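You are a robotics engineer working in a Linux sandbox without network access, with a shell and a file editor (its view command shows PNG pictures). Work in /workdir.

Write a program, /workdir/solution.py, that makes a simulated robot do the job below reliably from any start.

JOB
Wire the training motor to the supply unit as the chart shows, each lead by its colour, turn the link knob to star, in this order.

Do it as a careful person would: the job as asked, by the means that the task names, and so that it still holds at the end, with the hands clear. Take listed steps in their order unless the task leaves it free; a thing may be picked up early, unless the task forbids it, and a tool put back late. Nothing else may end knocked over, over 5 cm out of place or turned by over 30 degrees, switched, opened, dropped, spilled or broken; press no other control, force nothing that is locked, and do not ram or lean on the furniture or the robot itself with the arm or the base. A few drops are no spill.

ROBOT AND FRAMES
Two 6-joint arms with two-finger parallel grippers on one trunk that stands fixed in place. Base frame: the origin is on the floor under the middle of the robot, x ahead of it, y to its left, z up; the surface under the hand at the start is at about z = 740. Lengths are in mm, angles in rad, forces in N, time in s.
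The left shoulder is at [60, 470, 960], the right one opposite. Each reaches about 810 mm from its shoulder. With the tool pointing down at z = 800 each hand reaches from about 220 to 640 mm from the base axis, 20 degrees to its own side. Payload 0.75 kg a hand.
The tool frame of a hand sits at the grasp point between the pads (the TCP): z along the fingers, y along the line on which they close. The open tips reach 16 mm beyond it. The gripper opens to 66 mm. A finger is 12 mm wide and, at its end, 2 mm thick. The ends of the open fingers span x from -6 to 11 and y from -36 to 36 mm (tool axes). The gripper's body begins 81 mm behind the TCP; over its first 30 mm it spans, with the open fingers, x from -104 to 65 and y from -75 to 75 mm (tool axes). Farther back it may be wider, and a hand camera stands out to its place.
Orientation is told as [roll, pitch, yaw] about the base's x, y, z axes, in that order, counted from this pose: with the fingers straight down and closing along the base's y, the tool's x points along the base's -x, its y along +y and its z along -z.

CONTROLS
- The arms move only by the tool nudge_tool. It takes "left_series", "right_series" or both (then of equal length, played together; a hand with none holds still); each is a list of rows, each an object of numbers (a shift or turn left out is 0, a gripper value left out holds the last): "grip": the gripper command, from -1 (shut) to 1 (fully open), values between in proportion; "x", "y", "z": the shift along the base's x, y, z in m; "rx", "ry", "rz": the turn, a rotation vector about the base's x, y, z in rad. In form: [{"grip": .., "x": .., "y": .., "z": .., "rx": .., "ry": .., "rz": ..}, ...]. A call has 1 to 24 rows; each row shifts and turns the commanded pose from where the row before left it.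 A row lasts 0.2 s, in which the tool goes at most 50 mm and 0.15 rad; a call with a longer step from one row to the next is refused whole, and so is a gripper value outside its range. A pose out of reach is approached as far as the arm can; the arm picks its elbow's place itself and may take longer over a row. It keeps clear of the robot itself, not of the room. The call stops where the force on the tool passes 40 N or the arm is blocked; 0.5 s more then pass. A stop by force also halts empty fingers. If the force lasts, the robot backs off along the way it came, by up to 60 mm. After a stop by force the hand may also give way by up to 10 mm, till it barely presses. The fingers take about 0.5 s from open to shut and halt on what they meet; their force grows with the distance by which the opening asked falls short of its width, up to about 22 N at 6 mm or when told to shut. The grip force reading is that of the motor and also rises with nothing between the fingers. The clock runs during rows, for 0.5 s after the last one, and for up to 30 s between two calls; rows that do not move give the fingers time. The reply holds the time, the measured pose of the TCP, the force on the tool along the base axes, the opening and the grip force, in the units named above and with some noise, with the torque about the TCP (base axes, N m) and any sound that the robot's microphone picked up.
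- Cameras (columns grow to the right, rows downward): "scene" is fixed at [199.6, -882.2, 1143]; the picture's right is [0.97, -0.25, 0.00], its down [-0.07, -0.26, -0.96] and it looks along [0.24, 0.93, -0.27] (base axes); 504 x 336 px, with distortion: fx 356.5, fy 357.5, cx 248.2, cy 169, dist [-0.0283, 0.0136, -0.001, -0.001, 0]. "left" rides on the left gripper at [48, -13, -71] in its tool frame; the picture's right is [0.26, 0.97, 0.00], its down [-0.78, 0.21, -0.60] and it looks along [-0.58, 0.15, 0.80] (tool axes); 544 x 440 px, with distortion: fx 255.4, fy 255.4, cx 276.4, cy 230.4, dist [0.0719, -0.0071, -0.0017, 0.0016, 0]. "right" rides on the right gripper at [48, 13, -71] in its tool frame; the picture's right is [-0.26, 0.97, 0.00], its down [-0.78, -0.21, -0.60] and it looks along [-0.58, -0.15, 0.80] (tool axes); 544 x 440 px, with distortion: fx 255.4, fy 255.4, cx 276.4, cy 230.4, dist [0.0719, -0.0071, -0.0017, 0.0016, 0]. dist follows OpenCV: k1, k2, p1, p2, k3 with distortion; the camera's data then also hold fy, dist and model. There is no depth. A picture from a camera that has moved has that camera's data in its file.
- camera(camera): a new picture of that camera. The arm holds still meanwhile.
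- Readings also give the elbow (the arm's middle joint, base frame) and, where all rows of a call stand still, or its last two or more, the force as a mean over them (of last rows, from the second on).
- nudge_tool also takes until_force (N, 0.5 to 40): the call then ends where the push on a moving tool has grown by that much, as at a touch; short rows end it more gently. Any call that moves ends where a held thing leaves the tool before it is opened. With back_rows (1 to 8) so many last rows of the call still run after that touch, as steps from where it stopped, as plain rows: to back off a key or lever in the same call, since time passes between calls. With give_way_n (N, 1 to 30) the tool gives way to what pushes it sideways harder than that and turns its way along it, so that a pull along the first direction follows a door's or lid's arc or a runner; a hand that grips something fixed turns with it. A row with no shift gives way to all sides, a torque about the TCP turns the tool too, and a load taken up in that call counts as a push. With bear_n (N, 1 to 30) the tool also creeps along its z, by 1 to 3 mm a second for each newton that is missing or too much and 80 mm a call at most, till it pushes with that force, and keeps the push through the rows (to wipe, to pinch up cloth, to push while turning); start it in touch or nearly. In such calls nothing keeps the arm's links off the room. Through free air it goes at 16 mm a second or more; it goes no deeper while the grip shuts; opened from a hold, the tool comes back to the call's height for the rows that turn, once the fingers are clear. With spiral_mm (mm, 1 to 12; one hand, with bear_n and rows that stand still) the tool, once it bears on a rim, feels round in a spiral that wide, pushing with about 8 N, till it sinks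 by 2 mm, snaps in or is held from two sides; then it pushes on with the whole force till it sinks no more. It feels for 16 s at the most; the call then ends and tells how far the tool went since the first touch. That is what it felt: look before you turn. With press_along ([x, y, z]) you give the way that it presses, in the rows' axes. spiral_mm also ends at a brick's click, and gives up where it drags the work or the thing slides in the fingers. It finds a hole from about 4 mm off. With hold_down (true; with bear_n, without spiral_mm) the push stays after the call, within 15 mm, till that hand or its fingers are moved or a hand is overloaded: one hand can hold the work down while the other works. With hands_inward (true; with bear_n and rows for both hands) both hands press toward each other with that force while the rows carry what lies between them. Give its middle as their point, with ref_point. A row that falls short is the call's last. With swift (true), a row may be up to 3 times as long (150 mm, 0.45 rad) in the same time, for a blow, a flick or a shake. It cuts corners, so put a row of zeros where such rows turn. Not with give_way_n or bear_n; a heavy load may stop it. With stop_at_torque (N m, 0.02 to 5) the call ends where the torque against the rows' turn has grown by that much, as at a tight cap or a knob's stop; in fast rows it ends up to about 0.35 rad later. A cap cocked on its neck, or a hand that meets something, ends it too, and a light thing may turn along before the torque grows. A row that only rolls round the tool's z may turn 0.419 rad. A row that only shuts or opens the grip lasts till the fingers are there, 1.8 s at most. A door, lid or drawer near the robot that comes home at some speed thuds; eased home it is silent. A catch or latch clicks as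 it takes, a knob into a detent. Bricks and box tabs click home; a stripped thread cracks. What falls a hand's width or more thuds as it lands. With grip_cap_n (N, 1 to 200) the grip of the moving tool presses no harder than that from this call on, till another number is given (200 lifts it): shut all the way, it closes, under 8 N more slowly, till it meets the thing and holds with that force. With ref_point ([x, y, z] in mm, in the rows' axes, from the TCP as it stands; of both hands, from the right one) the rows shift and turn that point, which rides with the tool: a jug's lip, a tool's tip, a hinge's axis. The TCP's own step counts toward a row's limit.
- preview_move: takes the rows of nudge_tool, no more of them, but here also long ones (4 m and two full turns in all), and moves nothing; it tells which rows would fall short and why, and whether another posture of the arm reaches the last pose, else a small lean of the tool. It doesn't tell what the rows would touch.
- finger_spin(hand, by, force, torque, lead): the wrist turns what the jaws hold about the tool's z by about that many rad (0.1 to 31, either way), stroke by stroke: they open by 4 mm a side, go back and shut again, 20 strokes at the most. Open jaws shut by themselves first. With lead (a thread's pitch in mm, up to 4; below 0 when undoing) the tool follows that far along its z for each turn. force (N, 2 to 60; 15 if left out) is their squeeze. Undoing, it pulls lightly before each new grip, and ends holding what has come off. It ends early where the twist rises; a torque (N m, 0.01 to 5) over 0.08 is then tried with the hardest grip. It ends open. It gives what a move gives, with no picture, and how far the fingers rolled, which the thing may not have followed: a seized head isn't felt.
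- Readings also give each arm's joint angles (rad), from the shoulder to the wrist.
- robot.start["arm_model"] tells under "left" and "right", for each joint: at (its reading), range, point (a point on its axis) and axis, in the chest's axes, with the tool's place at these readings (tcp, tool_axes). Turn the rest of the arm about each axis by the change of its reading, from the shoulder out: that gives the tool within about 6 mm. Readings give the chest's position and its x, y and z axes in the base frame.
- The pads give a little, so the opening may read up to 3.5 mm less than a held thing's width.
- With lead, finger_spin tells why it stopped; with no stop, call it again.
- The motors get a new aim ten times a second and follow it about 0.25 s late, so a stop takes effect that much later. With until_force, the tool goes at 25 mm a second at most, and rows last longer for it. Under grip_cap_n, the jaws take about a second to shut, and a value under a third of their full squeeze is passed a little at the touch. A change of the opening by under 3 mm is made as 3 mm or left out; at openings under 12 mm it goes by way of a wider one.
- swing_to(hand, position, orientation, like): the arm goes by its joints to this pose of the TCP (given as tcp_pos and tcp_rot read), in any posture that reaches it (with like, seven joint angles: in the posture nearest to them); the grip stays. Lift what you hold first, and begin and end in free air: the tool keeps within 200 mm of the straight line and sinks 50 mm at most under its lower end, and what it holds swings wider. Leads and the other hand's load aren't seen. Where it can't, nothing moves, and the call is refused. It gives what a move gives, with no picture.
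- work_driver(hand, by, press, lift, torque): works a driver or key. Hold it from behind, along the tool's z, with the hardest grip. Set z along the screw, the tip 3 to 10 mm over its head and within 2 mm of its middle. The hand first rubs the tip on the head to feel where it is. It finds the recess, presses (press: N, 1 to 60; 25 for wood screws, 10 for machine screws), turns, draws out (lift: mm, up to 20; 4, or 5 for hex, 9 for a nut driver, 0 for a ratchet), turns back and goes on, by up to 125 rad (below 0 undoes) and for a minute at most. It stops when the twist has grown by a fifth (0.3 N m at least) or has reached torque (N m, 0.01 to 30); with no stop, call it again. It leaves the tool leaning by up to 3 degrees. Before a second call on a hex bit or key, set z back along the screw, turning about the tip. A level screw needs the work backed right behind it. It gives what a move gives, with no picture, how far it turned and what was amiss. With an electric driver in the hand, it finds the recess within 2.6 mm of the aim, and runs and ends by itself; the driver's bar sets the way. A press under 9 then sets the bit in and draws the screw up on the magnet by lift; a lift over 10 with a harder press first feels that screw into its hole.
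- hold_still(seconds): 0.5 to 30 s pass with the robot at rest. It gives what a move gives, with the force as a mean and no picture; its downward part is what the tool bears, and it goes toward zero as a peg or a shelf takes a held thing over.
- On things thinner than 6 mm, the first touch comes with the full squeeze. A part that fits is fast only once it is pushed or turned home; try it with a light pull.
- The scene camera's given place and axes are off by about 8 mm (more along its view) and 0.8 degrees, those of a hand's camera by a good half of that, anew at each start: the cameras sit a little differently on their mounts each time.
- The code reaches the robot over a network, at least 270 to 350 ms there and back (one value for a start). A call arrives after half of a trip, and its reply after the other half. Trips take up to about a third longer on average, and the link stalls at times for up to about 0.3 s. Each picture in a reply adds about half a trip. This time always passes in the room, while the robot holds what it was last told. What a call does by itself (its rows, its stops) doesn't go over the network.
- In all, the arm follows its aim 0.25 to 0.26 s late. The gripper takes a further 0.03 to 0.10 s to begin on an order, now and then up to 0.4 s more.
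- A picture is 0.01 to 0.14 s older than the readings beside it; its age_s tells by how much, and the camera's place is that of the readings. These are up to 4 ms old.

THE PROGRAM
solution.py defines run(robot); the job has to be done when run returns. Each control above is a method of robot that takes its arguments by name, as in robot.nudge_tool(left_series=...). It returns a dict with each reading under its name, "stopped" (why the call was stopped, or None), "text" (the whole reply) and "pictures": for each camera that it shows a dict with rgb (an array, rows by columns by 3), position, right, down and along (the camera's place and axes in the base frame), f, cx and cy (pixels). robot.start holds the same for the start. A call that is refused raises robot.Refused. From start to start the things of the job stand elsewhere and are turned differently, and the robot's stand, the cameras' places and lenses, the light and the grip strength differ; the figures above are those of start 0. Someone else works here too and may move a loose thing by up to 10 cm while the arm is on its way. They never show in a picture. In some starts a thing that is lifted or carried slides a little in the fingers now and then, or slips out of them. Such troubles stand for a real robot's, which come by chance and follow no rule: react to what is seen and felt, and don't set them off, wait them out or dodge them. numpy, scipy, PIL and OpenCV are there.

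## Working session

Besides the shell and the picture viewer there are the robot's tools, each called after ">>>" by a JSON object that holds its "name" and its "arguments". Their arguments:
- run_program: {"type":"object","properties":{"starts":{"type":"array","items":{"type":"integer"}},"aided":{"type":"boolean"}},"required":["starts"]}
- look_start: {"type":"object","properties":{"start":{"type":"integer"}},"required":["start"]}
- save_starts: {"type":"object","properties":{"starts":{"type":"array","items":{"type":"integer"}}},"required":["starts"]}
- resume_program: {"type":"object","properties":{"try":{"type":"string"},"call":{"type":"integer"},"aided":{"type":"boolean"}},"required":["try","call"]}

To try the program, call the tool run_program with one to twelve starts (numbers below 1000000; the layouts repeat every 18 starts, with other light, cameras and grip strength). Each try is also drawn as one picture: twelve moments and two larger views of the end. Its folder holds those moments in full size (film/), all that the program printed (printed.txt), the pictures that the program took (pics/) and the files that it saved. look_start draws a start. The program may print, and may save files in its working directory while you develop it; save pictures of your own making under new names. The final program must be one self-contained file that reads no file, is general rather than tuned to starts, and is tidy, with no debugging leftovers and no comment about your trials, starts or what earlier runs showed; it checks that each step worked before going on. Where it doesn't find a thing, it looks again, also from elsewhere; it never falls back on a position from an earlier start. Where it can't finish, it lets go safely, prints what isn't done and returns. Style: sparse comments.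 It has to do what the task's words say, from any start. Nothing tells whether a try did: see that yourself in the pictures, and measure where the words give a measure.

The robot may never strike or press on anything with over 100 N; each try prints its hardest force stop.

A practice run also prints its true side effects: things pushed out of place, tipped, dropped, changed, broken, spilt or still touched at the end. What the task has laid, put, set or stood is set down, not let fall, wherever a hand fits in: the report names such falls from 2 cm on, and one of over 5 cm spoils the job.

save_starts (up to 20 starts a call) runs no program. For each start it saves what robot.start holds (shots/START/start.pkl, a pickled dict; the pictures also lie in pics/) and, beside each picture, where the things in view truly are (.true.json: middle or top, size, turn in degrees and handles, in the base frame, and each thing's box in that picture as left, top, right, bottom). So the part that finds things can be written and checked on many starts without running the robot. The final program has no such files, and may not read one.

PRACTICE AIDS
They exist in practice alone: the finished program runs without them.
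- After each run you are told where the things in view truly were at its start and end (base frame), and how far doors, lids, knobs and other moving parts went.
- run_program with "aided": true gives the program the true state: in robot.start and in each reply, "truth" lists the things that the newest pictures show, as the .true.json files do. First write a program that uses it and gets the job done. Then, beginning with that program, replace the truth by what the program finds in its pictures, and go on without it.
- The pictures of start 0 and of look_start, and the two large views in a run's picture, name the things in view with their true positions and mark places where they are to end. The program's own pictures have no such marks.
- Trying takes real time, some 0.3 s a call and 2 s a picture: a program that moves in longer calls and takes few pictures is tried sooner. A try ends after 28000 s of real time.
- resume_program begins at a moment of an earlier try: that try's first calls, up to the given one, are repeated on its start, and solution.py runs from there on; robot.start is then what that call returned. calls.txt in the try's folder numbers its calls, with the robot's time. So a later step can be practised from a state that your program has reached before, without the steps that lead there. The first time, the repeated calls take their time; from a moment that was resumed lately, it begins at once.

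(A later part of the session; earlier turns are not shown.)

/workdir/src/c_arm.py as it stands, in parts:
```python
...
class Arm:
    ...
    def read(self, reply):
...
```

>>> {"name": "run_program", "arguments": {"starts": [0,1,2,4,6,7,8,10,11,13,14,16], "aided": true}}

```text
start 0: the program ran to its end; ended at 680 s after 379 calls; force stops 0; side effects: none; picture: runs/021_start0/film.png
truly, at the start (base frame, mm): brown lead middle [382.0, -70.0, 743.0]; brown plug middle [404.0, 182.0, 746.0], turned -11.0 degrees; brown plug middle [390.0, -327.0, 746.0], turned 40.0 degrees; black lead middle [463.0, 18.0, 743.0]; black plug middle [465.0, 279.0, 746.0], turned 46.0 degrees; black plug middle [461.0, -245.0, 746.0], turned 55.0 degrees; grey lead middle [294.0, -33.0, 743.0]; grey plug middle [294.0, 230.0, 746.0], turned 50.0 degrees; grey plug middle [294.0, -294.0, 746.0], turned 46.0 degrees; blue lead middle [422.0, 34.0, 743.0]; blue plug middle [414.0, 296.0, 746.0], turned 80.0 degrees; blue plug middle [433.0, -227.0, 746.0], turned 91.0 degrees; green lead middle [404.0, -78.0, 744.0]; green plug middle [441.0, 179.0, 746.0], turned 155.0 degrees; green plug middle [354.0, -334.0, 746.0], turned -29.0 degrees; link knob middle [582.0, -120.0, 830.0], turned to -45.0 degrees (shut -45.0, open 45.0)
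truly, at the end (base frame, mm): brown lead middle [414.0, 35.0, 761.0]; brown plug middle [522.0, 210.0, 788.0], turned -61.0 degrees; brown plug middle [522.0, -120.0, 788.0], turned -93.0 degrees; black lead middle [396.0, 51.0, 761.0]; black plug middle [522.0, 170.0, 788.0], turned 9.0 degrees; black plug middle [522.0, -80.0, 788.0], turned 121.0 degrees; grey lead middle [400.0, -15.0, 768.0]; grey plug middle [522.0, 130.0, 788.0], turned 69.0 degrees; grey plug middle [522.0, -160.0, 788.0], turned -33.0 degrees; blue lead middle [408.0, -37.0, 762.0]; blue plug middle [522.0, 90.0, 788.0], turned -24.0 degrees; blue plug middle [522.0, -200.0, 788.0], turned 150.0 degrees; green lead middle [385.0, -6.0, 761.0]; green plug middle [522.0, 50.0, 788.0], turned -87.0 degrees; green plug middle [522.0, -40.0, 788.0], turned -92.0 degrees; link knob middle [582.0, -120.0, 830.0], turned to 45.0 degrees (shut -45.0, open 45.0)
truly, parts that move: link knob turns from -45 (shut) to 45 (open) degrees: -45 at the start, -45 to 45 on the way, 45 at the end
Done: the motor is wired and the knob is at star.

start 1: the program ran to its end; ended at 835 s after 446 calls; force stops 0; side effects: none; picture: runs/021_start1/film.png
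truly, at the start (base frame, mm): brown lead middle [373.0, -125.0, 743.0]; brown plug middle [394.0, 135.0, 746.0], turned 27.0 degrees; brown plug middle [358.0, -387.0, 746.0], turned 156.0 degrees; black lead middle [493.0, -144.0, 745.0]; black plug middle [511.0, 116.0, 746.0], turned -91.0 degrees; black plug middle [478.0, -406.0, 746.0], turned 51.0 degrees; grey lead middle [372.0, 39.0, 744.0]; grey plug middle [391.0, 298.0, 746.0], turned 7.0 degrees; grey plug middle [381.0, -221.0, 747.0], turned -87.0 degrees; blue lead middle [489.0, -3.0, 743.0]; blue plug middle [522.0, 250.0, 746.0], turned 95.0 degrees; blue plug middle [431.0, -249.0, 746.0], turned 169.0 degrees; green lead middle [470.0, 47.0, 743.0]; green plug middle [441.0, 307.0, 746.0], turned 108.0 degrees; green plug middle [511.0, -212.0, 746.0], turned 63.0 degrees; link knob middle [582.0, -170.0, 830.0], turned to -45.0 degrees (shut -45.0, open 45.0)
truly, at the end (base frame, mm): brown lead middle [418.0, -16.0, 761.0]; brown plug middle [522.0, 160.0, 788.0], turned -77.0 degrees; brown plug middle [522.0, -170.0, 788.0], turned 112.0 degrees; black lead middle [475.0, -38.0, 761.0]; black plug middle [522.0, 120.0, 788.0], turned 35.0 degrees; black plug middle [522.0, -130.0, 788.0], turned -76.0 degrees; grey lead middle [395.0, 67.0, 752.0]; grey plug middle [522.0, 80.0, 788.0], turned -80.0 degrees; grey plug middle [396.0, -137.0, 747.0], turned -98.0 degrees; blue lead middle [476.0, -92.0, 764.0]; blue plug middle [522.0, 40.0, 788.0], turned -90.0 degrees; blue plug middle [522.0, -250.0, 788.0], turned -117.0 degrees; green lead middle [417.0, -76.0, 753.0]; green plug middle [522.0, 0.0, 788.0], turned -89.0 degrees; green plug middle [520.0, -268.0, 746.0], turned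 -158.0 degrees; link knob middle [582.0, -170.0, 830.0], turned to -45.0 degrees (shut -45.0, open 45.0)
truly, parts that move: link knob turns from -45 (shut) to 45 (open) degrees: -45 at the start, -45 to -45 on the way, -45 at the end
CRASH

start 2: the program ran to its end; ended at 797 s after 447 calls; force stops 0; side effects: none; picture: runs/021_start2/film.png
truly, at the start (base frame, mm): brown lead middle [513.0, 64.0, 743.0]; brown plug middle [525.0, 326.0, 746.0], turned 125.0 degrees; brown plug middle [501.0, -198.0, 746.0], turned 128.0 degrees; black lead middle [459.0, -83.0, 743.0]; black plug middle [439.0, 178.0, 746.0], turned 51.0 degrees; black plug middle [478.0, -345.0, 746.0], turned 60.0 degrees; grey lead middle [304.0, 46.0, 743.0]; grey plug middle [305.0, 308.0, 746.0], turned 50.0 degrees; grey plug middle [303.0, -216.0, 746.0], turned 46.0 degrees; blue lead middle [399.0, -7.0, 743.0]; blue plug middle [415.0, 255.0, 746.0], turned 84.0 degrees; blue plug middle [384.0, -268.0, 746.0], turned 58.0 degrees; green lead middle [377.0, 81.0, 743.0]; green plug middle [412.0, 340.0, 746.0], turned 125.0 degrees; green plug middle [342.0, -179.0, 746.0], turned 104.0 degrees; link knob middle [582.0, -120.0, 830.0], turned to -45.0 degrees (shut -45.0, open 45.0)
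truly, at the end (base frame, mm): brown lead middle [474.0, 66.0, 754.0]; brown plug middle [522.0, 210.0, 788.0], turned -90.0 degrees; brown plug middle [522.0, -120.0, 788.0], turned -14.0 degrees; black lead middle [396.0, 38.0, 760.0]; black plug middle [522.0, 170.0, 788.0], turned -68.0 degrees; black plug middle [522.0, -80.0, 788.0], turned -90.0 degrees; grey lead middle [400.0, -17.0, 768.0]; grey plug middle [522.0, 130.0, 788.0], turned 58.0 degrees; grey plug middle [522.0, -160.0, 788.0], turned 75.0 degrees; blue lead middle [401.0, -51.0, 762.0]; blue plug middle [522.0, 90.0, 788.0], turned -14.0 degrees; blue plug middle [521.0, -200.0, 788.0], turned -94.0 degrees; green lead middle [384.0, 5.0, 762.0]; green plug middle [522.0, 50.0, 788.0], turned -89.0 degrees; green plug middle [522.0, -40.0, 788.0], turned -91.0 degrees; link knob middle [582.0, -120.0, 830.0], turned to 45.0 degrees (shut -45.0, open 45.0)
truly, parts that move: link knob turns from -45 (shut) to 45 (open) degrees: -45 at the start, -45 to 45 on the way, 45 at the end
Done: the motor is wired and the knob is at star.

start 4: the program ran to its end; ended at 786 s after 457 calls; force stops 0; side effects: none; picture: runs/021_start4/film.png
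truly, at the start (base frame, mm): brown lead middle [416.0, -166.0, 744.0]; brown plug middle [366.0, 86.0, 746.0], turned 103.0 degrees; brown plug middle [411.0, -426.0, 746.0], turned 114.0 degrees; black lead middle [431.0, -71.0, 744.0]; black plug middle [446.0, 187.0, 746.0], turned 150.0 degrees; black plug middle [431.0, -332.0, 746.0], turned 8.0 degrees; grey lead middle [252.0, -171.0, 743.0]; grey plug middle [235.0, 91.0, 746.0], turned 54.0 degrees; grey plug middle [271.0, -432.0, 746.0], turned 50.0 degrees; blue lead middle [365.0, -46.0, 743.0]; blue plug middle [348.0, 216.0, 746.0], turned 72.0 degrees; blue plug middle [384.0, -307.0, 746.0], turned 72.0 degrees; green lead middle [305.0, -126.0, 743.0]; green plug middle [275.0, 134.0, 746.0], turned 139.0 degrees; green plug middle [335.0, -387.0, 746.0], turned 118.0 degrees; link knob middle [532.0, -220.0, 830.0], turned to -45.0 degrees (shut -45.0, open 45.0)
truly, at the end (base frame, mm): brown lead middle [362.0, -58.0, 760.0]; brown plug middle [472.0, 110.0, 788.0], turned 15.0 degrees; brown plug middle [472.0, -220.0, 788.0], turned -99.0 degrees; black lead middle [345.0, -61.0, 762.0]; black plug middle [472.0, 70.0, 788.0], turned 27.0 degrees; black plug middle [472.0, -180.0, 788.0], turned -129.0 degrees; grey lead middle [350.0, -120.0, 767.0]; grey plug middle [472.0, 30.0, 788.0], turned -91.0 degrees; grey plug middle [472.0, -260.0, 788.0], turned 133.0 degrees; blue lead middle [351.0, -153.0, 763.0]; blue plug middle [472.0, -10.0, 788.0], turned -90.0 degrees; blue plug middle [472.0, -300.0, 788.0], turned -30.0 degrees; green lead middle [334.0, -102.0, 762.0]; green plug middle [472.0, -50.0, 788.0], turned -90.0 degrees; green plug middle [472.0, -140.0, 788.0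], turned 168.0 degrees; scrap tray middle [455.0, 380.0, 755.0], turned -90.0 degrees
truly, parts that move: link knob turns from -45 (shut) to 45 (open) degrees: -45 at the start, -45 to 45 on the way, 45 at the end
Done: the motor is wired and the knob is at star.

start 6: the program ran to its end; ended at 978 s after 548 calls; force stops 3, the hardest at 40 N; side effects: none; picture: runs/021_start6/film.png
truly, at the start (base frame, mm): brown lead middle [375.0, -71.0, 743.0]; brown plug middle [365.0, 189.0, 746.0], turned 176.0 degrees; brown plug middle [375.0, -328.0, 746.0], turned -8.0 degrees; black lead middle [494.0, -25.0, 743.0]; black plug middle [435.0, 229.0, 747.0], turned -70.0 degrees; black plug middle [534.0, -284.0, 746.0], turned 81.0 degrees; grey lead middle [373.0, -121.0, 745.0]; grey plug middle [409.0, 136.0, 746.0], turned -40.0 degrees; grey plug middle [341.0, -378.0, 746.0], turned -180.0 degrees; blue lead middle [454.0, 99.0, 743.0]; blue plug middle [480.0, 360.0, 746.0], turned 114.0 degrees; blue plug middle [427.0, -161.0, 746.0], turned 44.0 degrees; green lead middle [385.0, 93.0, 744.0]; green plug middle [408.0, 352.0, 746.0], turned 105.0 degrees; green plug middle [297.0, -138.0, 747.0], turned -141.0 degrees; link knob middle [582.0, -120.0, 830.0], turned to -45.0 degrees (shut -45.0, open 45.0)
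truly, at the end (base frame, mm): brown lead middle [414.0, 35.0, 765.0]; brown plug middle [522.0, 210.0, 788.0], turned 60.0 degrees; brown plug middle [522.0, -120.0, 788.0], turned 102.0 degrees; black lead middle [452.0, 19.0, 763.0]; black plug middle [522.0, 170.0, 788.0], turned 43.0 degrees; black plug middle [522.0, -80.0, 788.0], turned 90.0 degrees; grey lead middle [410.0, -30.0, 767.0]; grey plug middle [522.0, 130.0, 788.0], turned -70.0 degrees; grey plug middle [521.0, -160.0, 788.0], turned 113.0 degrees; blue lead middle [430.0, -41.0, 763.0]; blue plug middle [521.0, 90.0, 788.0], turned 85.0 degrees; blue plug middle [521.0, -200.0, 788.0], turned 84.0 degrees; green lead middle [401.0, 42.0, 761.0]; green plug middle [522.0, 50.0, 788.0], turned -90.0 degrees; green plug middle [522.0, -40.0, 788.0], turned -90.0 degrees; link knob middle [582.0, -120.0, 830.0], turned to 45.0 degrees (shut -45.0, open 45.0)
truly, parts that move: link knob turns from -45 (shut) to 45 (open) degrees: -45 at the start, -45 to 45 on the way, 45 at the end
Done: the motor is wired and the knob is at star.

start 7: the program ran to its end; ended at 785 s after 435 calls; force stops 0; side effects: none; picture: runs/021_start7/film.png
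truly, at the start (base frame, mm): brown lead middle [497.0, -114.0, 743.0]; brown plug middle [501.0, 148.0, 746.0], turned 126.0 degrees; brown plug middle [493.0, -376.0, 746.0], turned 129.0 degrees; black lead middle [455.0, -31.0, 743.0]; black plug middle [468.0, 229.0, 746.0], turned 12.0 degrees; black plug middle [408.0, -287.0, 746.0], turned 6.0 degrees; grey lead middle [304.0, -36.0, 743.0]; grey plug middle [296.0, 227.0, 746.0], turned 62.0 degrees; grey plug middle [300.0, -298.0, 746.0], turned 61.0 degrees; blue lead middle [415.0, 63.0, 743.0]; blue plug middle [452.0, 321.0, 746.0], turned 47.0 degrees; blue plug middle [374.0, -195.0, 746.0], turned 8.0 degrees; green lead middle [337.0, 68.0, 743.0]; green plug middle [316.0, 328.0, 746.0], turned 124.0 degrees; green plug middle [359.0, -194.0, 746.0], turned 30.0 degrees; link knob middle [582.0, -120.0, 830.0], turned to -45.0 degrees (shut -45.0, open 45.0)
truly, at the end (base frame, mm): brown lead middle [413.0, 42.0, 761.0]; brown plug middle [522.0, 210.0, 788.0], turned 175.0 degrees; brown plug middle [522.0, -120.0, 788.0], turned 111.0 degrees; black lead middle [398.0, 44.0, 760.0]; black plug middle [522.0, 170.0, 788.0], turned -47.0 degrees; black plug middle [522.0, -80.0, 788.0], turned -108.0 degrees; grey lead middle [399.0, -17.0, 767.0]; grey plug middle [522.0, 130.0, 788.0], turned -20.0 degrees; grey plug middle [522.0, -160.0, 788.0], turned -13.0 degrees; blue lead middle [405.0, -45.0, 760.0]; blue plug middle [522.0, 90.0, 788.0], turned -111.0 degrees; blue plug middle [522.0, -200.0, 788.0], turned -180.0 degrees; green lead middle [384.0, 8.0, 761.0]; green plug middle [522.0, 50.0, 788.0], turned -88.0 degrees; green plug middle [522.0, -40.0, 788.0], turned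 -92.0 degrees; link knob middle [582.0, -120.0, 830.0], turned to 45.0 degrees (shut -45.0, open 45.0)
truly, parts that move: link knob turns from -45 (shut) to 45 (open) degrees: -45 at the start, -45 to 45 on the way, 45 at the end
Done: the motor is wired and the knob is at star.

start 8: the program ran to its end; ended at 712 s after 392 calls; force stops 0; side effects: none; picture: runs/021_start8/film.png
truly, at the start (base frame, mm): brown lead middle [393.0, -46.0, 743.0]; brown plug middle [391.0, 216.0, 746.0], turned 128.0 degrees; brown plug middle [394.0, -308.0, 746.0], turned 130.0 degrees; black lead middle [486.0, -18.0, 743.0]; black plug middle [498.0, 244.0, 746.0], turned 45.0 degrees; black plug middle [473.0, -280.0, 746.0], turned 53.0 degrees; grey lead middle [332.0, -123.0, 743.0]; grey plug middle [313.0, 138.0, 746.0], turned 54.0 degrees; grey plug middle [351.0, -384.0, 746.0], turned 50.0 degrees; blue lead middle [433.0, -9.0, 743.0]; blue plug middle [437.0, 253.0, 746.0], turned 86.0 degrees; blue plug middle [429.0, -271.0, 746.0], turned 62.0 degrees; green lead middle [446.0, -153.0, 743.0]; green plug middle [447.0, 108.0, 746.0], turned 128.0 degrees; green plug middle [418.0, -413.0, 746.0], turned 95.0 degrees; link knob middle [582.0, -170.0, 830.0], turned to -45.0 degrees (shut -45.0, open 45.0)
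truly, at the end (base frame, mm): brown lead middle [417.0, -22.0, 767.0]; brown plug middle [522.0, 160.0, 788.0], turned -50.0 degrees; brown plug middle [522.0, -170.0, 788.0], turned -82.0 degrees; black lead middle [396.0, -4.0, 758.0]; black plug middle [522.0, 120.0, 788.0], turned 60.0 degrees; black plug middle [522.0, -130.0, 788.0], turned 111.0 degrees; grey lead middle [405.0, -62.0, 766.0]; grey plug middle [522.0, 80.0, 788.0], turned -80.0 degrees; grey plug middle [522.0, -210.0, 788.0], turned 98.0 degrees; blue lead middle [405.0, -85.0, 767.0]; blue plug middle [522.0, 40.0, 788.0], turned -87.0 degrees; blue plug middle [522.0, -250.0, 788.0], turned -21.0 degrees; green lead middle [384.0, -49.0, 760.0]; green plug middle [522.0, 0.0, 788.0], turned -90.0 degrees; link knob middle [582.0, -170.0, 830.0], turned to 45.0 degrees (shut -45.0, open 45.0); relay middle [360.0, -585.0, 758.0], turned -78.0 degrees
truly, parts that move: link knob turns from -45 (shut) to 45 (open) degrees: -45 at the start, -45 to 45 on the way, 45 at the end
Done: the motor is wired and the knob is at star.

start 10: the program ran to its end; ended at 662 s after 371 calls; force stops 0; side effects: none; picture: runs/021_start10/film.png
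truly, at the start (base frame, mm): brown lead middle [414.0, 50.0, 743.0]; brown plug middle [384.0, 308.0, 752.0], turned 28.0 degrees; brown plug middle [432.0, -211.0, 746.0], turned 164.0 degrees; black lead middle [477.0, 43.0, 743.0]; black plug middle [489.0, 305.0, 746.0], turned 44.0 degrees; black plug middle [465.0, -219.0, 746.0], turned 56.0 degrees; grey lead middle [385.0, 206.0, 743.0]; grey plug middle [408.0, 465.0, 746.0], turned 9.0 degrees; grey plug middle [351.0, -51.0, 746.0], turned 2.0 degrees; blue lead middle [426.0, 139.0, 744.0]; blue plug middle [382.0, 394.0, 747.0], turned -84.0 degrees; blue plug middle [434.0, -115.0, 746.0], turned -9.0 degrees; green lead middle [336.0, 16.0, 743.0]; green plug middle [352.0, 276.0, 746.0], turned 166.0 degrees; green plug middle [305.0, -242.0, 746.0], turned -165.0 degrees; link knob middle [582.0, -20.0, 830.0], turned to -45.0 degrees (shut -45.0, open 45.0)
truly, at the end (base frame, mm): brown lead middle [411.0, 138.0, 763.0]; brown plug middle [522.0, 310.0, 788.0], turned -68.0 degrees; brown plug middle [522.0, -20.0, 788.0], turned -92.0 degrees; black lead middle [409.0, 114.0, 759.0]; black plug middle [522.0, 270.0, 788.0], turned -155.0 degrees; black plug middle [522.0, 20.0, 788.0], turned -90.0 degrees; grey lead middle [401.0, 87.0, 763.0]; grey plug middle [522.0, 230.0, 788.0], turned 36.0 degrees; grey plug middle [522.0, -60.0, 788.0], turned -88.0 degrees; blue lead middle [412.0, 72.0, 763.0]; blue plug middle [522.0, 190.0, 788.0], turned -15.0 degrees; blue plug middle [522.0, -100.0, 788.0], turned -62.0 degrees; green lead middle [383.0, 101.0, 763.0]; green plug middle [522.0, 150.0, 788.0], turned 74.0 degrees; green plug middle [522.0, 60.0, 788.0], turned -90.0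 degrees; link knob middle [582.0, -20.0, 830.0], turned to 45.0 degrees (shut -45.0, open 45.0)
truly, parts that move: link knob turns from -45 (shut) to 45 (open) degrees: -45 at the start, -45 to 45 on the way, 45 at the end
Done: the motor is wired and the knob is at star.

start 11: the program ran to its end; ended at 684 s after 370 calls; force stops 0; side effects: none; picture: runs/021_start11/film.png
truly, at the start (base frame, mm): brown lead middle [384.0, 174.0, 743.0]; brown plug middle [395.0, 436.0, 746.0], turned -97.0 degrees; brown plug middle [372.0, -87.0, 746.0], turned -135.0 degrees; black lead middle [489.0, 114.0, 743.0]; black plug middle [504.0, 375.0, 746.0], turned 43.0 degrees; black plug middle [474.0, -148.0, 746.0], turned 52.0 degrees; grey lead middle [282.0, 12.0, 743.0]; grey plug middle [282.0, 274.0, 746.0], turned 52.0 degrees; grey plug middle [282.0, -250.0, 746.0], turned 53.0 degrees; blue lead middle [360.0, 81.0, 744.0]; blue plug middle [415.0, 336.0, 746.0], turned 65.0 degrees; blue plug middle [293.0, -171.0, 746.0], turned 154.0 degrees; green lead middle [349.0, 103.0, 743.0]; green plug middle [344.0, 363.0, 746.0], turned 101.0 degrees; green plug middle [367.0, -159.0, 746.0], turned 123.0 degrees; link knob middle [582.0, -20.0, 830.0], turned to -45.0 degrees (shut -45.0, open 45.0)
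truly, at the end (base frame, mm): brown lead middle [412.0, 146.0, 760.0]; brown plug middle [522.0, 310.0, 788.0], turned 77.0 degrees; brown plug middle [522.0, -20.0, 788.0], turned -90.0 degrees; black lead middle [397.0, 131.0, 763.0]; black plug middle [522.0, 270.0, 788.0], turned -89.0 degrees; black plug middle [522.0, 20.0, 788.0], turned -90.0 degrees; grey lead middle [401.0, 98.0, 766.0]; grey plug middle [522.0, 230.0, 788.0], turned 49.0 degrees; grey plug middle [522.0, -60.0, 788.0], turned -88.0 degrees; blue lead middle [401.0, 46.0, 764.0]; blue plug middle [522.0, 190.0, 788.0], turned -61.0 degrees; blue plug middle [522.0, -100.0, 788.0], turned -123.0 degrees; green lead middle [386.0, 96.0, 761.0]; green plug middle [522.0, 150.0, 788.0], turned 4.0 degrees; green plug middle [522.0, 60.0, 788.0], turned -90.0 degrees; link knob middle [582.0, -20.0, 830.0], turned to 45.0 degrees (shut -45.0, open 45.0)
truly, parts that move: link knob turns from -45 (shut) to 45 (open) degrees: -45 at the start, -45 to 45 on the way, 45 at the end
Done: the motor is wired and the knob is at star.

start 13: the program ran to its end; ended at 700 s after 385 calls; force stops 0; side effects: none; picture: runs/021_start13/film.png
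truly, at the start (base frame, mm): brown lead middle [498.0, 3.0, 743.0]; brown plug middle [517.0, 264.0, 746.0], turned 119.0 degrees; brown plug middle [479.0, -258.0, 746.0], turned 129.0 degrees; black lead middle [459.0, -167.0, 743.0]; black plug middle [458.0, 93.0, 746.0], turned -34.0 degrees; black plug middle [464.0, -428.0, 746.0], turned -46.0 degrees; grey lead middle [368.0, -1.0, 743.0]; grey plug middle [419.0, 256.0, 746.0], turned 39.0 degrees; grey plug middle [317.0, -257.0, 746.0], turned 35.0 degrees; blue lead middle [424.0, -74.0, 743.0]; blue plug middle [440.0, 188.0, 746.0], turned 81.0 degrees; blue plug middle [408.0, -335.0, 746.0], turned 59.0 degrees; green lead middle [469.0, -80.0, 743.0]; green plug middle [500.0, 178.0, 746.0], turned 167.0 degrees; green plug middle [442.0, -340.0, 746.0], turned 25.0 degrees; link knob middle [582.0, -220.0, 830.0], turned to -45.0 degrees (shut -45.0, open 45.0)
truly, at the end (base frame, mm): brown lead middle [413.0, -54.0, 760.0]; brown plug middle [522.0, 110.0, 788.0], turned 88.0 degrees; brown plug middle [522.0, -220.0, 788.0], turned -32.0 degrees; black lead middle [395.0, -55.0, 760.0]; black plug middle [522.0, 70.0, 788.0], turned -85.0 degrees; black plug middle [522.0, -180.0, 788.0], turned -90.0 degrees; grey lead middle [405.0, -132.0, 764.0]; grey plug middle [522.0, 30.0, 788.0], turned -89.0 degrees; grey plug middle [522.0, -260.0, 788.0], turned -102.0 degrees; blue lead middle [400.0, -153.0, 762.0]; blue plug middle [522.0, -10.0, 788.0], turned -90.0 degrees; blue plug middle [522.0, -300.0, 788.0], turned -70.0 degrees; green lead middle [401.0, -126.0, 765.0]; green plug middle [522.0, -50.0, 788.0], turned -90.0 degrees; green plug middle [522.0, -140.0, 788.0],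 turned -90.0 degrees; link knob middle [582.0, -220.0, 830.0], turned to 45.0 degrees (shut -45.0, open 45.0)
truly, parts that move: link knob turns from -45 (shut) to 45 (open) degrees: -45 at the start, -45 to 45 on the way, 45 at the end
Done: the motor is wired and the knob is at star.

start 14: the program ran to its end; ended at 782 s after 445 calls; force stops 0; side effects: none; picture: runs/021_start14/film.png
truly, at the start (base frame, mm): brown lead middle [488.0, -33.0, 743.0]; brown plug middle [499.0, 227.0, 746.0], turned 159.0 degrees; brown plug middle [513.0, -291.0, 746.0], turned 46.0 degrees; black lead middle [477.0, -109.0, 744.0]; black plug middle [490.0, 152.0, 746.0], turned -88.0 degrees; black plug middle [489.0, -369.0, 746.0], turned -178.0 degrees; grey lead middle [332.0, -186.0, 743.0]; grey plug middle [306.0, 74.0, 746.0], turned 9.0 degrees; grey plug middle [352.0, -445.0, 746.0], turned -170.0 degrees; blue lead middle [354.0, -129.0, 743.0]; blue plug middle [407.0, 127.0, 746.0], turned 84.0 degrees; blue plug middle [272.0, -376.0, 747.0], turned -118.0 degrees; green lead middle [320.0, -220.0, 744.0]; green plug middle [355.0, 37.0, 746.0], turned 30.0 degrees; green plug middle [281.0, -477.0, 746.0], turned 179.0 degrees; link knob middle [582.0, -220.0, 830.0], turned to -45.0 degrees (shut -45.0, open 45.0)
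truly, at the end (base frame, mm): brown lead middle [409.0, -54.0, 768.0]; brown plug middle [522.0, 110.0, 788.0], turned 50.0 degrees; brown plug middle [522.0, -220.0, 788.0], turned 1.0 degrees; black lead middle [398.0, -53.0, 761.0]; black plug middle [522.0, 70.0, 788.0], turned -87.0 degrees; black plug middle [522.0, -180.0, 788.0], turned 81.0 degrees; grey lead middle [403.0, -126.0, 762.0]; grey plug middle [522.0, 30.0, 788.0], turned -89.0 degrees; grey plug middle [522.0, -260.0, 788.0], turned -52.0 degrees; blue lead middle [402.0, -147.0, 763.0]; blue plug middle [522.0, -10.0, 788.0], turned -89.0 degrees; blue plug middle [522.0, -300.0, 788.0], turned -86.0 degrees; green lead middle [384.0, -105.0, 765.0]; green plug middle [522.0, -50.0, 788.0], turned -90.0 degrees; green plug middle [522.0, -140.0, 788.0], turned -98.0 degrees; link knob middle [582.0, -220.0, 830.0], turned to 45.0 degrees (shut -45.0, open 45.0)
truly, parts that move: link knob turns from -45 (shut) to 45 (open) degrees: -45 at the start, -45 to 45 on the way, 45 at the end
Done: the motor is wired and the knob is at star.

start 16: the program ran to its end; ended at 949 s after 553 calls; force stops 0; side effects: none; picture: runs/021_start16/film.png
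truly, at the start (base frame, mm): brown lead middle [345.0, -102.0, 743.0]; brown plug middle [313.0, 158.0, 746.0], turned 111.0 degrees; brown plug middle [375.0, -362.0, 746.0], turned 128.0 degrees; black lead middle [412.0, -60.0, 743.0]; black plug middle [409.0, 201.0, 747.0], turned -89.0 degrees; black plug middle [414.0, -323.0, 746.0], turned 59.0 degrees; grey lead middle [263.0, -87.0, 743.0]; grey plug middle [243.0, 175.0, 746.0], turned 54.0 degrees; grey plug middle [283.0, -348.0, 746.0], turned 50.0 degrees; blue lead middle [417.0, 92.0, 743.0]; blue plug middle [442.0, 351.0, 746.0], turned 92.0 degrees; blue plug middle [466.0, -155.0, 746.0], turned -41.0 degrees; green lead middle [346.0, 5.0, 743.0]; green plug middle [316.0, 266.0, 746.0], turned 118.0 degrees; green plug middle [376.0, -255.0, 746.0], turned 118.0 degrees; link knob middle [532.0, -120.0, 830.0], turned to -45.0 degrees (shut -45.0, open 45.0)
truly, at the end (base frame, mm): brown lead middle [361.0, 43.0, 762.0]; brown plug middle [472.0, 210.0, 788.0], turned 65.0 degrees; brown plug middle [472.0, -120.0, 788.0], turned 133.0 degrees; black lead middle [361.0, 11.0, 761.0]; black plug middle [472.0, 170.0, 788.0], turned -71.0 degrees; black plug middle [472.0, -80.0, 788.0], turned -102.0 degrees; grey lead middle [349.0, -15.0, 767.0]; grey plug middle [472.0, 130.0, 788.0], turned -59.0 degrees; grey plug middle [472.0, -160.0, 788.0], turned 54.0 degrees; blue lead middle [371.0, -33.0, 756.0]; blue plug middle [472.0, 90.0, 788.0], turned -79.0 degrees; blue plug middle [471.0, -200.0, 788.0], turned 86.0 degrees; green lead middle [336.0, -10.0, 761.0]; green plug middle [472.0, 50.0, 788.0], turned 24.0 degrees; green plug middle [472.0, -40.0, 788.0], turned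 -170.0 degrees; relay middle [310.0, -535.0, 758.0], turned -78.0 degrees
truly, parts that move: link knob turns from -45 (shut) to 45 (open) degrees: -45 at the start, -45 to 45 on the way, 45 at the end
Done: the motor is wired and the knob is at star.
```

```bash
cd /workdir; cat > summ.py <<'EOF'
import sys,glob,re
for d in sorted(glob.glob(f'/workdir/runs/{sys.argv[1]}_*'),key=lambda d:int(d.split('start')[1])):
    L=open(d+'/log.txt').read().splitlines(); n=lambda k:sum(k in l for l in L)
    snaps=[re.search(r'push (\S+ \S+ \S+)',l).group(1).replace(' 0','').replace(' ','/') for l in L if ' push ' in l and 'snap' in l]
    print(d.split('_')[-1],'tasks',n('] TASK'),'seated',n('SEATED'),'scans',n('] loose'),'put',n('put down'),'snaps',' '.join(snaps))
    for l in L:
        if re.search('TROUBLE|MISSED|NOSNAP|RESEAT|CRASH|Error',l) or 'STOP' in l and '-s' in sys.argv: print('    ',l[:130])
EOF
python summ.py 021
```

```text
start0 tasks 10 seated 10 scans 2 put 0 snaps 21/-0.7 21/-0.7 21/-0.7 21/-0.7 21/-0.7 18/-0.7 18/-0.7 21/-0.7 21/-0.7 22/-2.5
     [136] MISSED
start1 tasks 20 seated 8 scans 5 put 2 snaps 22/-2.5 22/-2.5 18/-0.7 21/-0.7 22/-2.5 22/-2.5 21/-0.7 21/-0.7
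     [206] TROUBLE the fingers did not close on the green plug
     [243] TROUBLE the fingers did not close on the green plug
     [371] TROUBLE the grey plug is not where it was
     [422] TROUBLE the right hand has no clear way
     [426] TROUBLE the right hand has no clear way
     [430] TROUBLE the right hand has no clear way
     [434] TROUBLE the right hand has no clear way
     [438] TROUBLE the right hand has no clear way
     [442] TROUBLE the right hand has no clear way
     [446] TROUBLE the right hand has no clear way
     [446] CRASH Traceback (most recent call last):
         note("TROUBLE", trouble)  #D
         if LOG["troubles"] > 9: raise RuntimeError("too many troubles")
     RuntimeError: too many troubles
start2 tasks 14 seated 10 scans 3 put 2 snaps 18/-0.7 18/-0.7 18/-0.7 22/-2.5 22/-2.5 22/-2.5 21/-0.7 22/-2.5 22/-2.5 21/-0.7
     [247] MISSED
     [275] TROUBLE the fingers do not get down beside the brown plug
     [350] TROUBLE the brown plug has moved
start4 tasks 16 seated 10 scans 3 put 0 snaps 21/-0.7 21/-0.7 18/-0.7 22/-2.5 18/-0.7 22/-2.5 18/-0.7 21/-0.7 22/-2.5 18/-0.7
     [124] TROUBLE the fingers do not get down beside the grey plug
     [232] TROUBLE the fingers do not get down beside the black plug
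     [368] TROUBLE the fingers do not get down beside the grey plug
     [378] TROUBLE the fingers do not get down beside the grey plug
     [388] TROUBLE the fingers do not get down beside the grey plug
     [398] TROUBLE the fingers do not get down beside the grey plug
     [420] MISSED
start6 tasks 17 seated 10 scans 3 put 4 snaps 21/-0.7 18/-0.7 21/-0.7 21/-0.7 22/-2.5 22/-2.5 22/-2.5 18/-0.7 24/1 21/-0.7
     [225] TROUBLE the fingers do not get down beside the green plug
     [257] TROUBLE the brown plug sits badly in the fingers
     [346] TROUBLE the black plug is not where it was
     [379] NOSNAP motor brown T[ 518 -120  788] t91
     [382] RESEAT motor brown 2.46 right
     [448] TROUBLE the fingers do not get down beside the black plug
     [463] TROUBLE the black plug sits badly in the fingers
     [502] RESEAT motor brown 2.87 right
     [524] NOSNAP motor brown T[ 522 -120  788] t91
start7 tasks 11 seated 10 scans 4 put 0 snaps 22/-2.5 22/-2.5 21/-0.7 21/-0.7 22/-2.5 22/-2.5 21/-0.7 21/-0.7 22/-2.5 22/-2.5
     [285] MISSED
     [333] TROUBLE the grey plug is not where it was
start8 tasks 12 seated 10 scans 2 put 0 snaps 21/-0.7 18/-0.7 21/-0.7 21/-0.7 18/-0.7 22/-2.5 22/-2.5 22/-2.5 22/-2.5 22/-2.5
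     [276] TROUBLE the fingers do not get down beside the brown plug
     [316] TROUBLE the fingers do not get down beside the blue plug
start10 tasks 10 seated 10 scans 2 put 0 snaps 22/-2.5 18/-0.7 22/-2.5 22/-2.5 21/-0.7 24/-1 22/-2.5 22/-2.5 22/-2.5 18/-0.7
start11 tasks 10 seated 10 scans 2 put 0 snaps 21/-0.7 18/-0.7 18/-0.7 26/-1/-1.5 22/-2.5 22/-2.5 21/-0.7 21/-0.7 18/-0.7 18/-0.7
start13 tasks 10 seated 10 scans 2 put 0 snaps 22/-2.5 21/-0.7 18/-0.7 18/-0.7 21/-0.7 22/-2.5 22/-2.5 21/-0.7 22/-2.5 22/-2.5
     [136] MISSED
start14 tasks 12 seated 10 scans 4 put 2 snaps 22/-2.5 22/-2.5 22/-2.5 22/-2.5 21/-0.7 22/-2.5 18/-0.7 18/-0.7 22/-2.5 21/-0.7
     [72] TROUBLE the left arm cannot reach [359.   2. 783.]
start16 tasks 13 seated 10 scans 4 put 1 snaps 22/-2.5 22/-2.5 22/-2.5 18/-0.7 26/-1/1.5 21/-0.7 22/-2.5 22/-2.5 21/-0.7 22/-2.5
     [109] MISSED
     [342] TROUBLE the grey plug is not where it was
     [384] MISSED
     [396] MISSED
     [408] MISSED
     [420] MISSED
     [432] MISSED
     [446] NOSNAP motor grey 
     [488] TROUBLE the grey plug sits badly in the fingers
     [513] MISSED
```

```bash
cd /workdir && ls runs/021_start0/film | tail -3; python -c "
import cv2
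a=cv2.imread('runs/021_start0/film.png'); print(a.shape); h=a.shape[0]; b=a[int(h*0.55):]; cv2.imwrite('v/a.png',cv2.resize(b,None,fx=1100/b.shape[1],fy=1100/b.shape[1],interpolation=cv2.INTER_AREA))"
for s in 4 8 2 6; do echo start $s; grep -B4 "do not get down" runs/021_start$s/log.txt | grep -E "grasp|near \[|  down" | sed 's/array//g' | cut -c1-120; done
```

```text
09_468s.png
10_579s.png
11_680s.png
(1000, 1280, 3)
start 4
[117] grasp 0.38 (([-4. ,  0. , -2.8]), ([15.,  0.]), 26)
[120] near [234.64  80.24 745.35] 4.6 [1.17 1.2 ] 0.82 0.79 T[235  91 746] e[-0.8 -2.8 -0.5]
[124]   down [-3.01 -0.33 11.14] [0.6 1.6 2.5]
[225] grasp 7.63 (([-8. ,  0. ,  0.4]), ([15.,  0.]), 18)
[228] near [ 426.32 -339.84  746.7 ] 6.54 [-0.33 -0.42] 0.95 0.92 T[ 433 -344  746] e[-7.8 -3.8  0.7]
[232]   down [-0.19  0.61  3.58] [-3.  -0.1 16.8]
[361] grasp 0.38 (([-4. ,  0. , -2.8]), ([15.,  0.]), 26)
[364] near [235.44 107.59 745.86] 5.09 [0.57 2.61] 0.91 1.0 T[236 119 746] e[ 0.  -3.4 -0.1]
[368]   down [-3.92  0.58  9.66] [-2.2  6.7  2.6]
[371] grasp 0.74 (([-1. ,  0. , -2.8]), ([15.,  0.]), 26)
[374] near [235.79 107.43 746.29] 5.52 [-0.18  1.83] 0.85 0.77 T[236 119 746] e[ 0.4 -3.6  0.3]
[378]   down [-2.77  0.9  10.15] [ 0.5 -1.4  3. ]
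[381] grasp 0.86 (([-8. ,  0. , -2.8]), ([15.,  0.]), 26)
[384] near [235.81 107.6  746.17] 5.41 [-0.03  0.88] 0.91 0.81 T[236 119 746] e[ 0.4 -3.4  0.2]
[388]   down [-2.08 -0.52 10.4 ] [0.4 1.2 2.4]
[391] grasp 3.38 (([-4. ,  0. , -2.8]), ([15.,  0.]), 26)
[394] near [235.73 107.61 745.82] 5.06 [0.86 1.28] 0.9 0.88 T[236 119 746] e[ 0.3 -3.4 -0.1]
[398]   down [-5.86 -1.51 10.2 ] [-2.1  4.6  3. ]
start 8
[269] grasp 6.92 (([-1. , -2. , -1.2]), ([15., 16.]), 21)
[272] near [ 395.8  -263.51  747.64] 6.86 [0.88 3.04] 0.94 1.0 T[ 394 -274  747] e[3.7 2.7 0.8]
[276]   down [-3.34  1.75  4.59] [-7.6  0.8 22. ]
[309] grasp 2.26 (([-1. ,  0. , -2.8]), ([15., -8.]), 18)
[312] near [ 418.92 -257.26  747.28] 6.43 [-2.42 -0.01] 0.96 0.92 T[ 420 -264  747] e[ 4.5  1.  -0.1]
[316]   down [-2.37  5.3   8.11] [-9.7 -2.3 28.6]
start 2
[268] grasp 5.45 (([-4. , -2. , -1.2]), ([15., 16.]), 21)
[271] near [ 501.06 -213.4   748.24] 5.72 [0.31 2.63] 1.0 1.0 T[ 498 -220  746] e[ 1.7 -1.3  2.3]
[275]   down [-1.41  2.88  4.23] [-0.8 -1.4  9.8]
start 6
[217] grasp 1.91 (([-4. ,  0. , -2.8]), ([15.,  8.]), 18)
[221] near [ 291.88 -152.37  746.73] 7.61 [-3.03  1.77] 0.99 1.0 T[ 285 -162  746] e[1.8 3.4 0.3]
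[225]   down [-2.95 -0.73  5.35] [-3.4 -2.  26.2]
[441] grasp 2.75 (([-4. ,  0. , -1.2]), ([15.,  0.]), 26)
[444] near [ 390.54 -131.35  745.46] 7.06 [-1.18 -5.04] 0.85 0.85 T[ 381 -135  748] e[ 1.5  3.9 -2.7]
[448]   down [-4.02  0.44  3.02] [ 4.3 -4.1 13.7]
```

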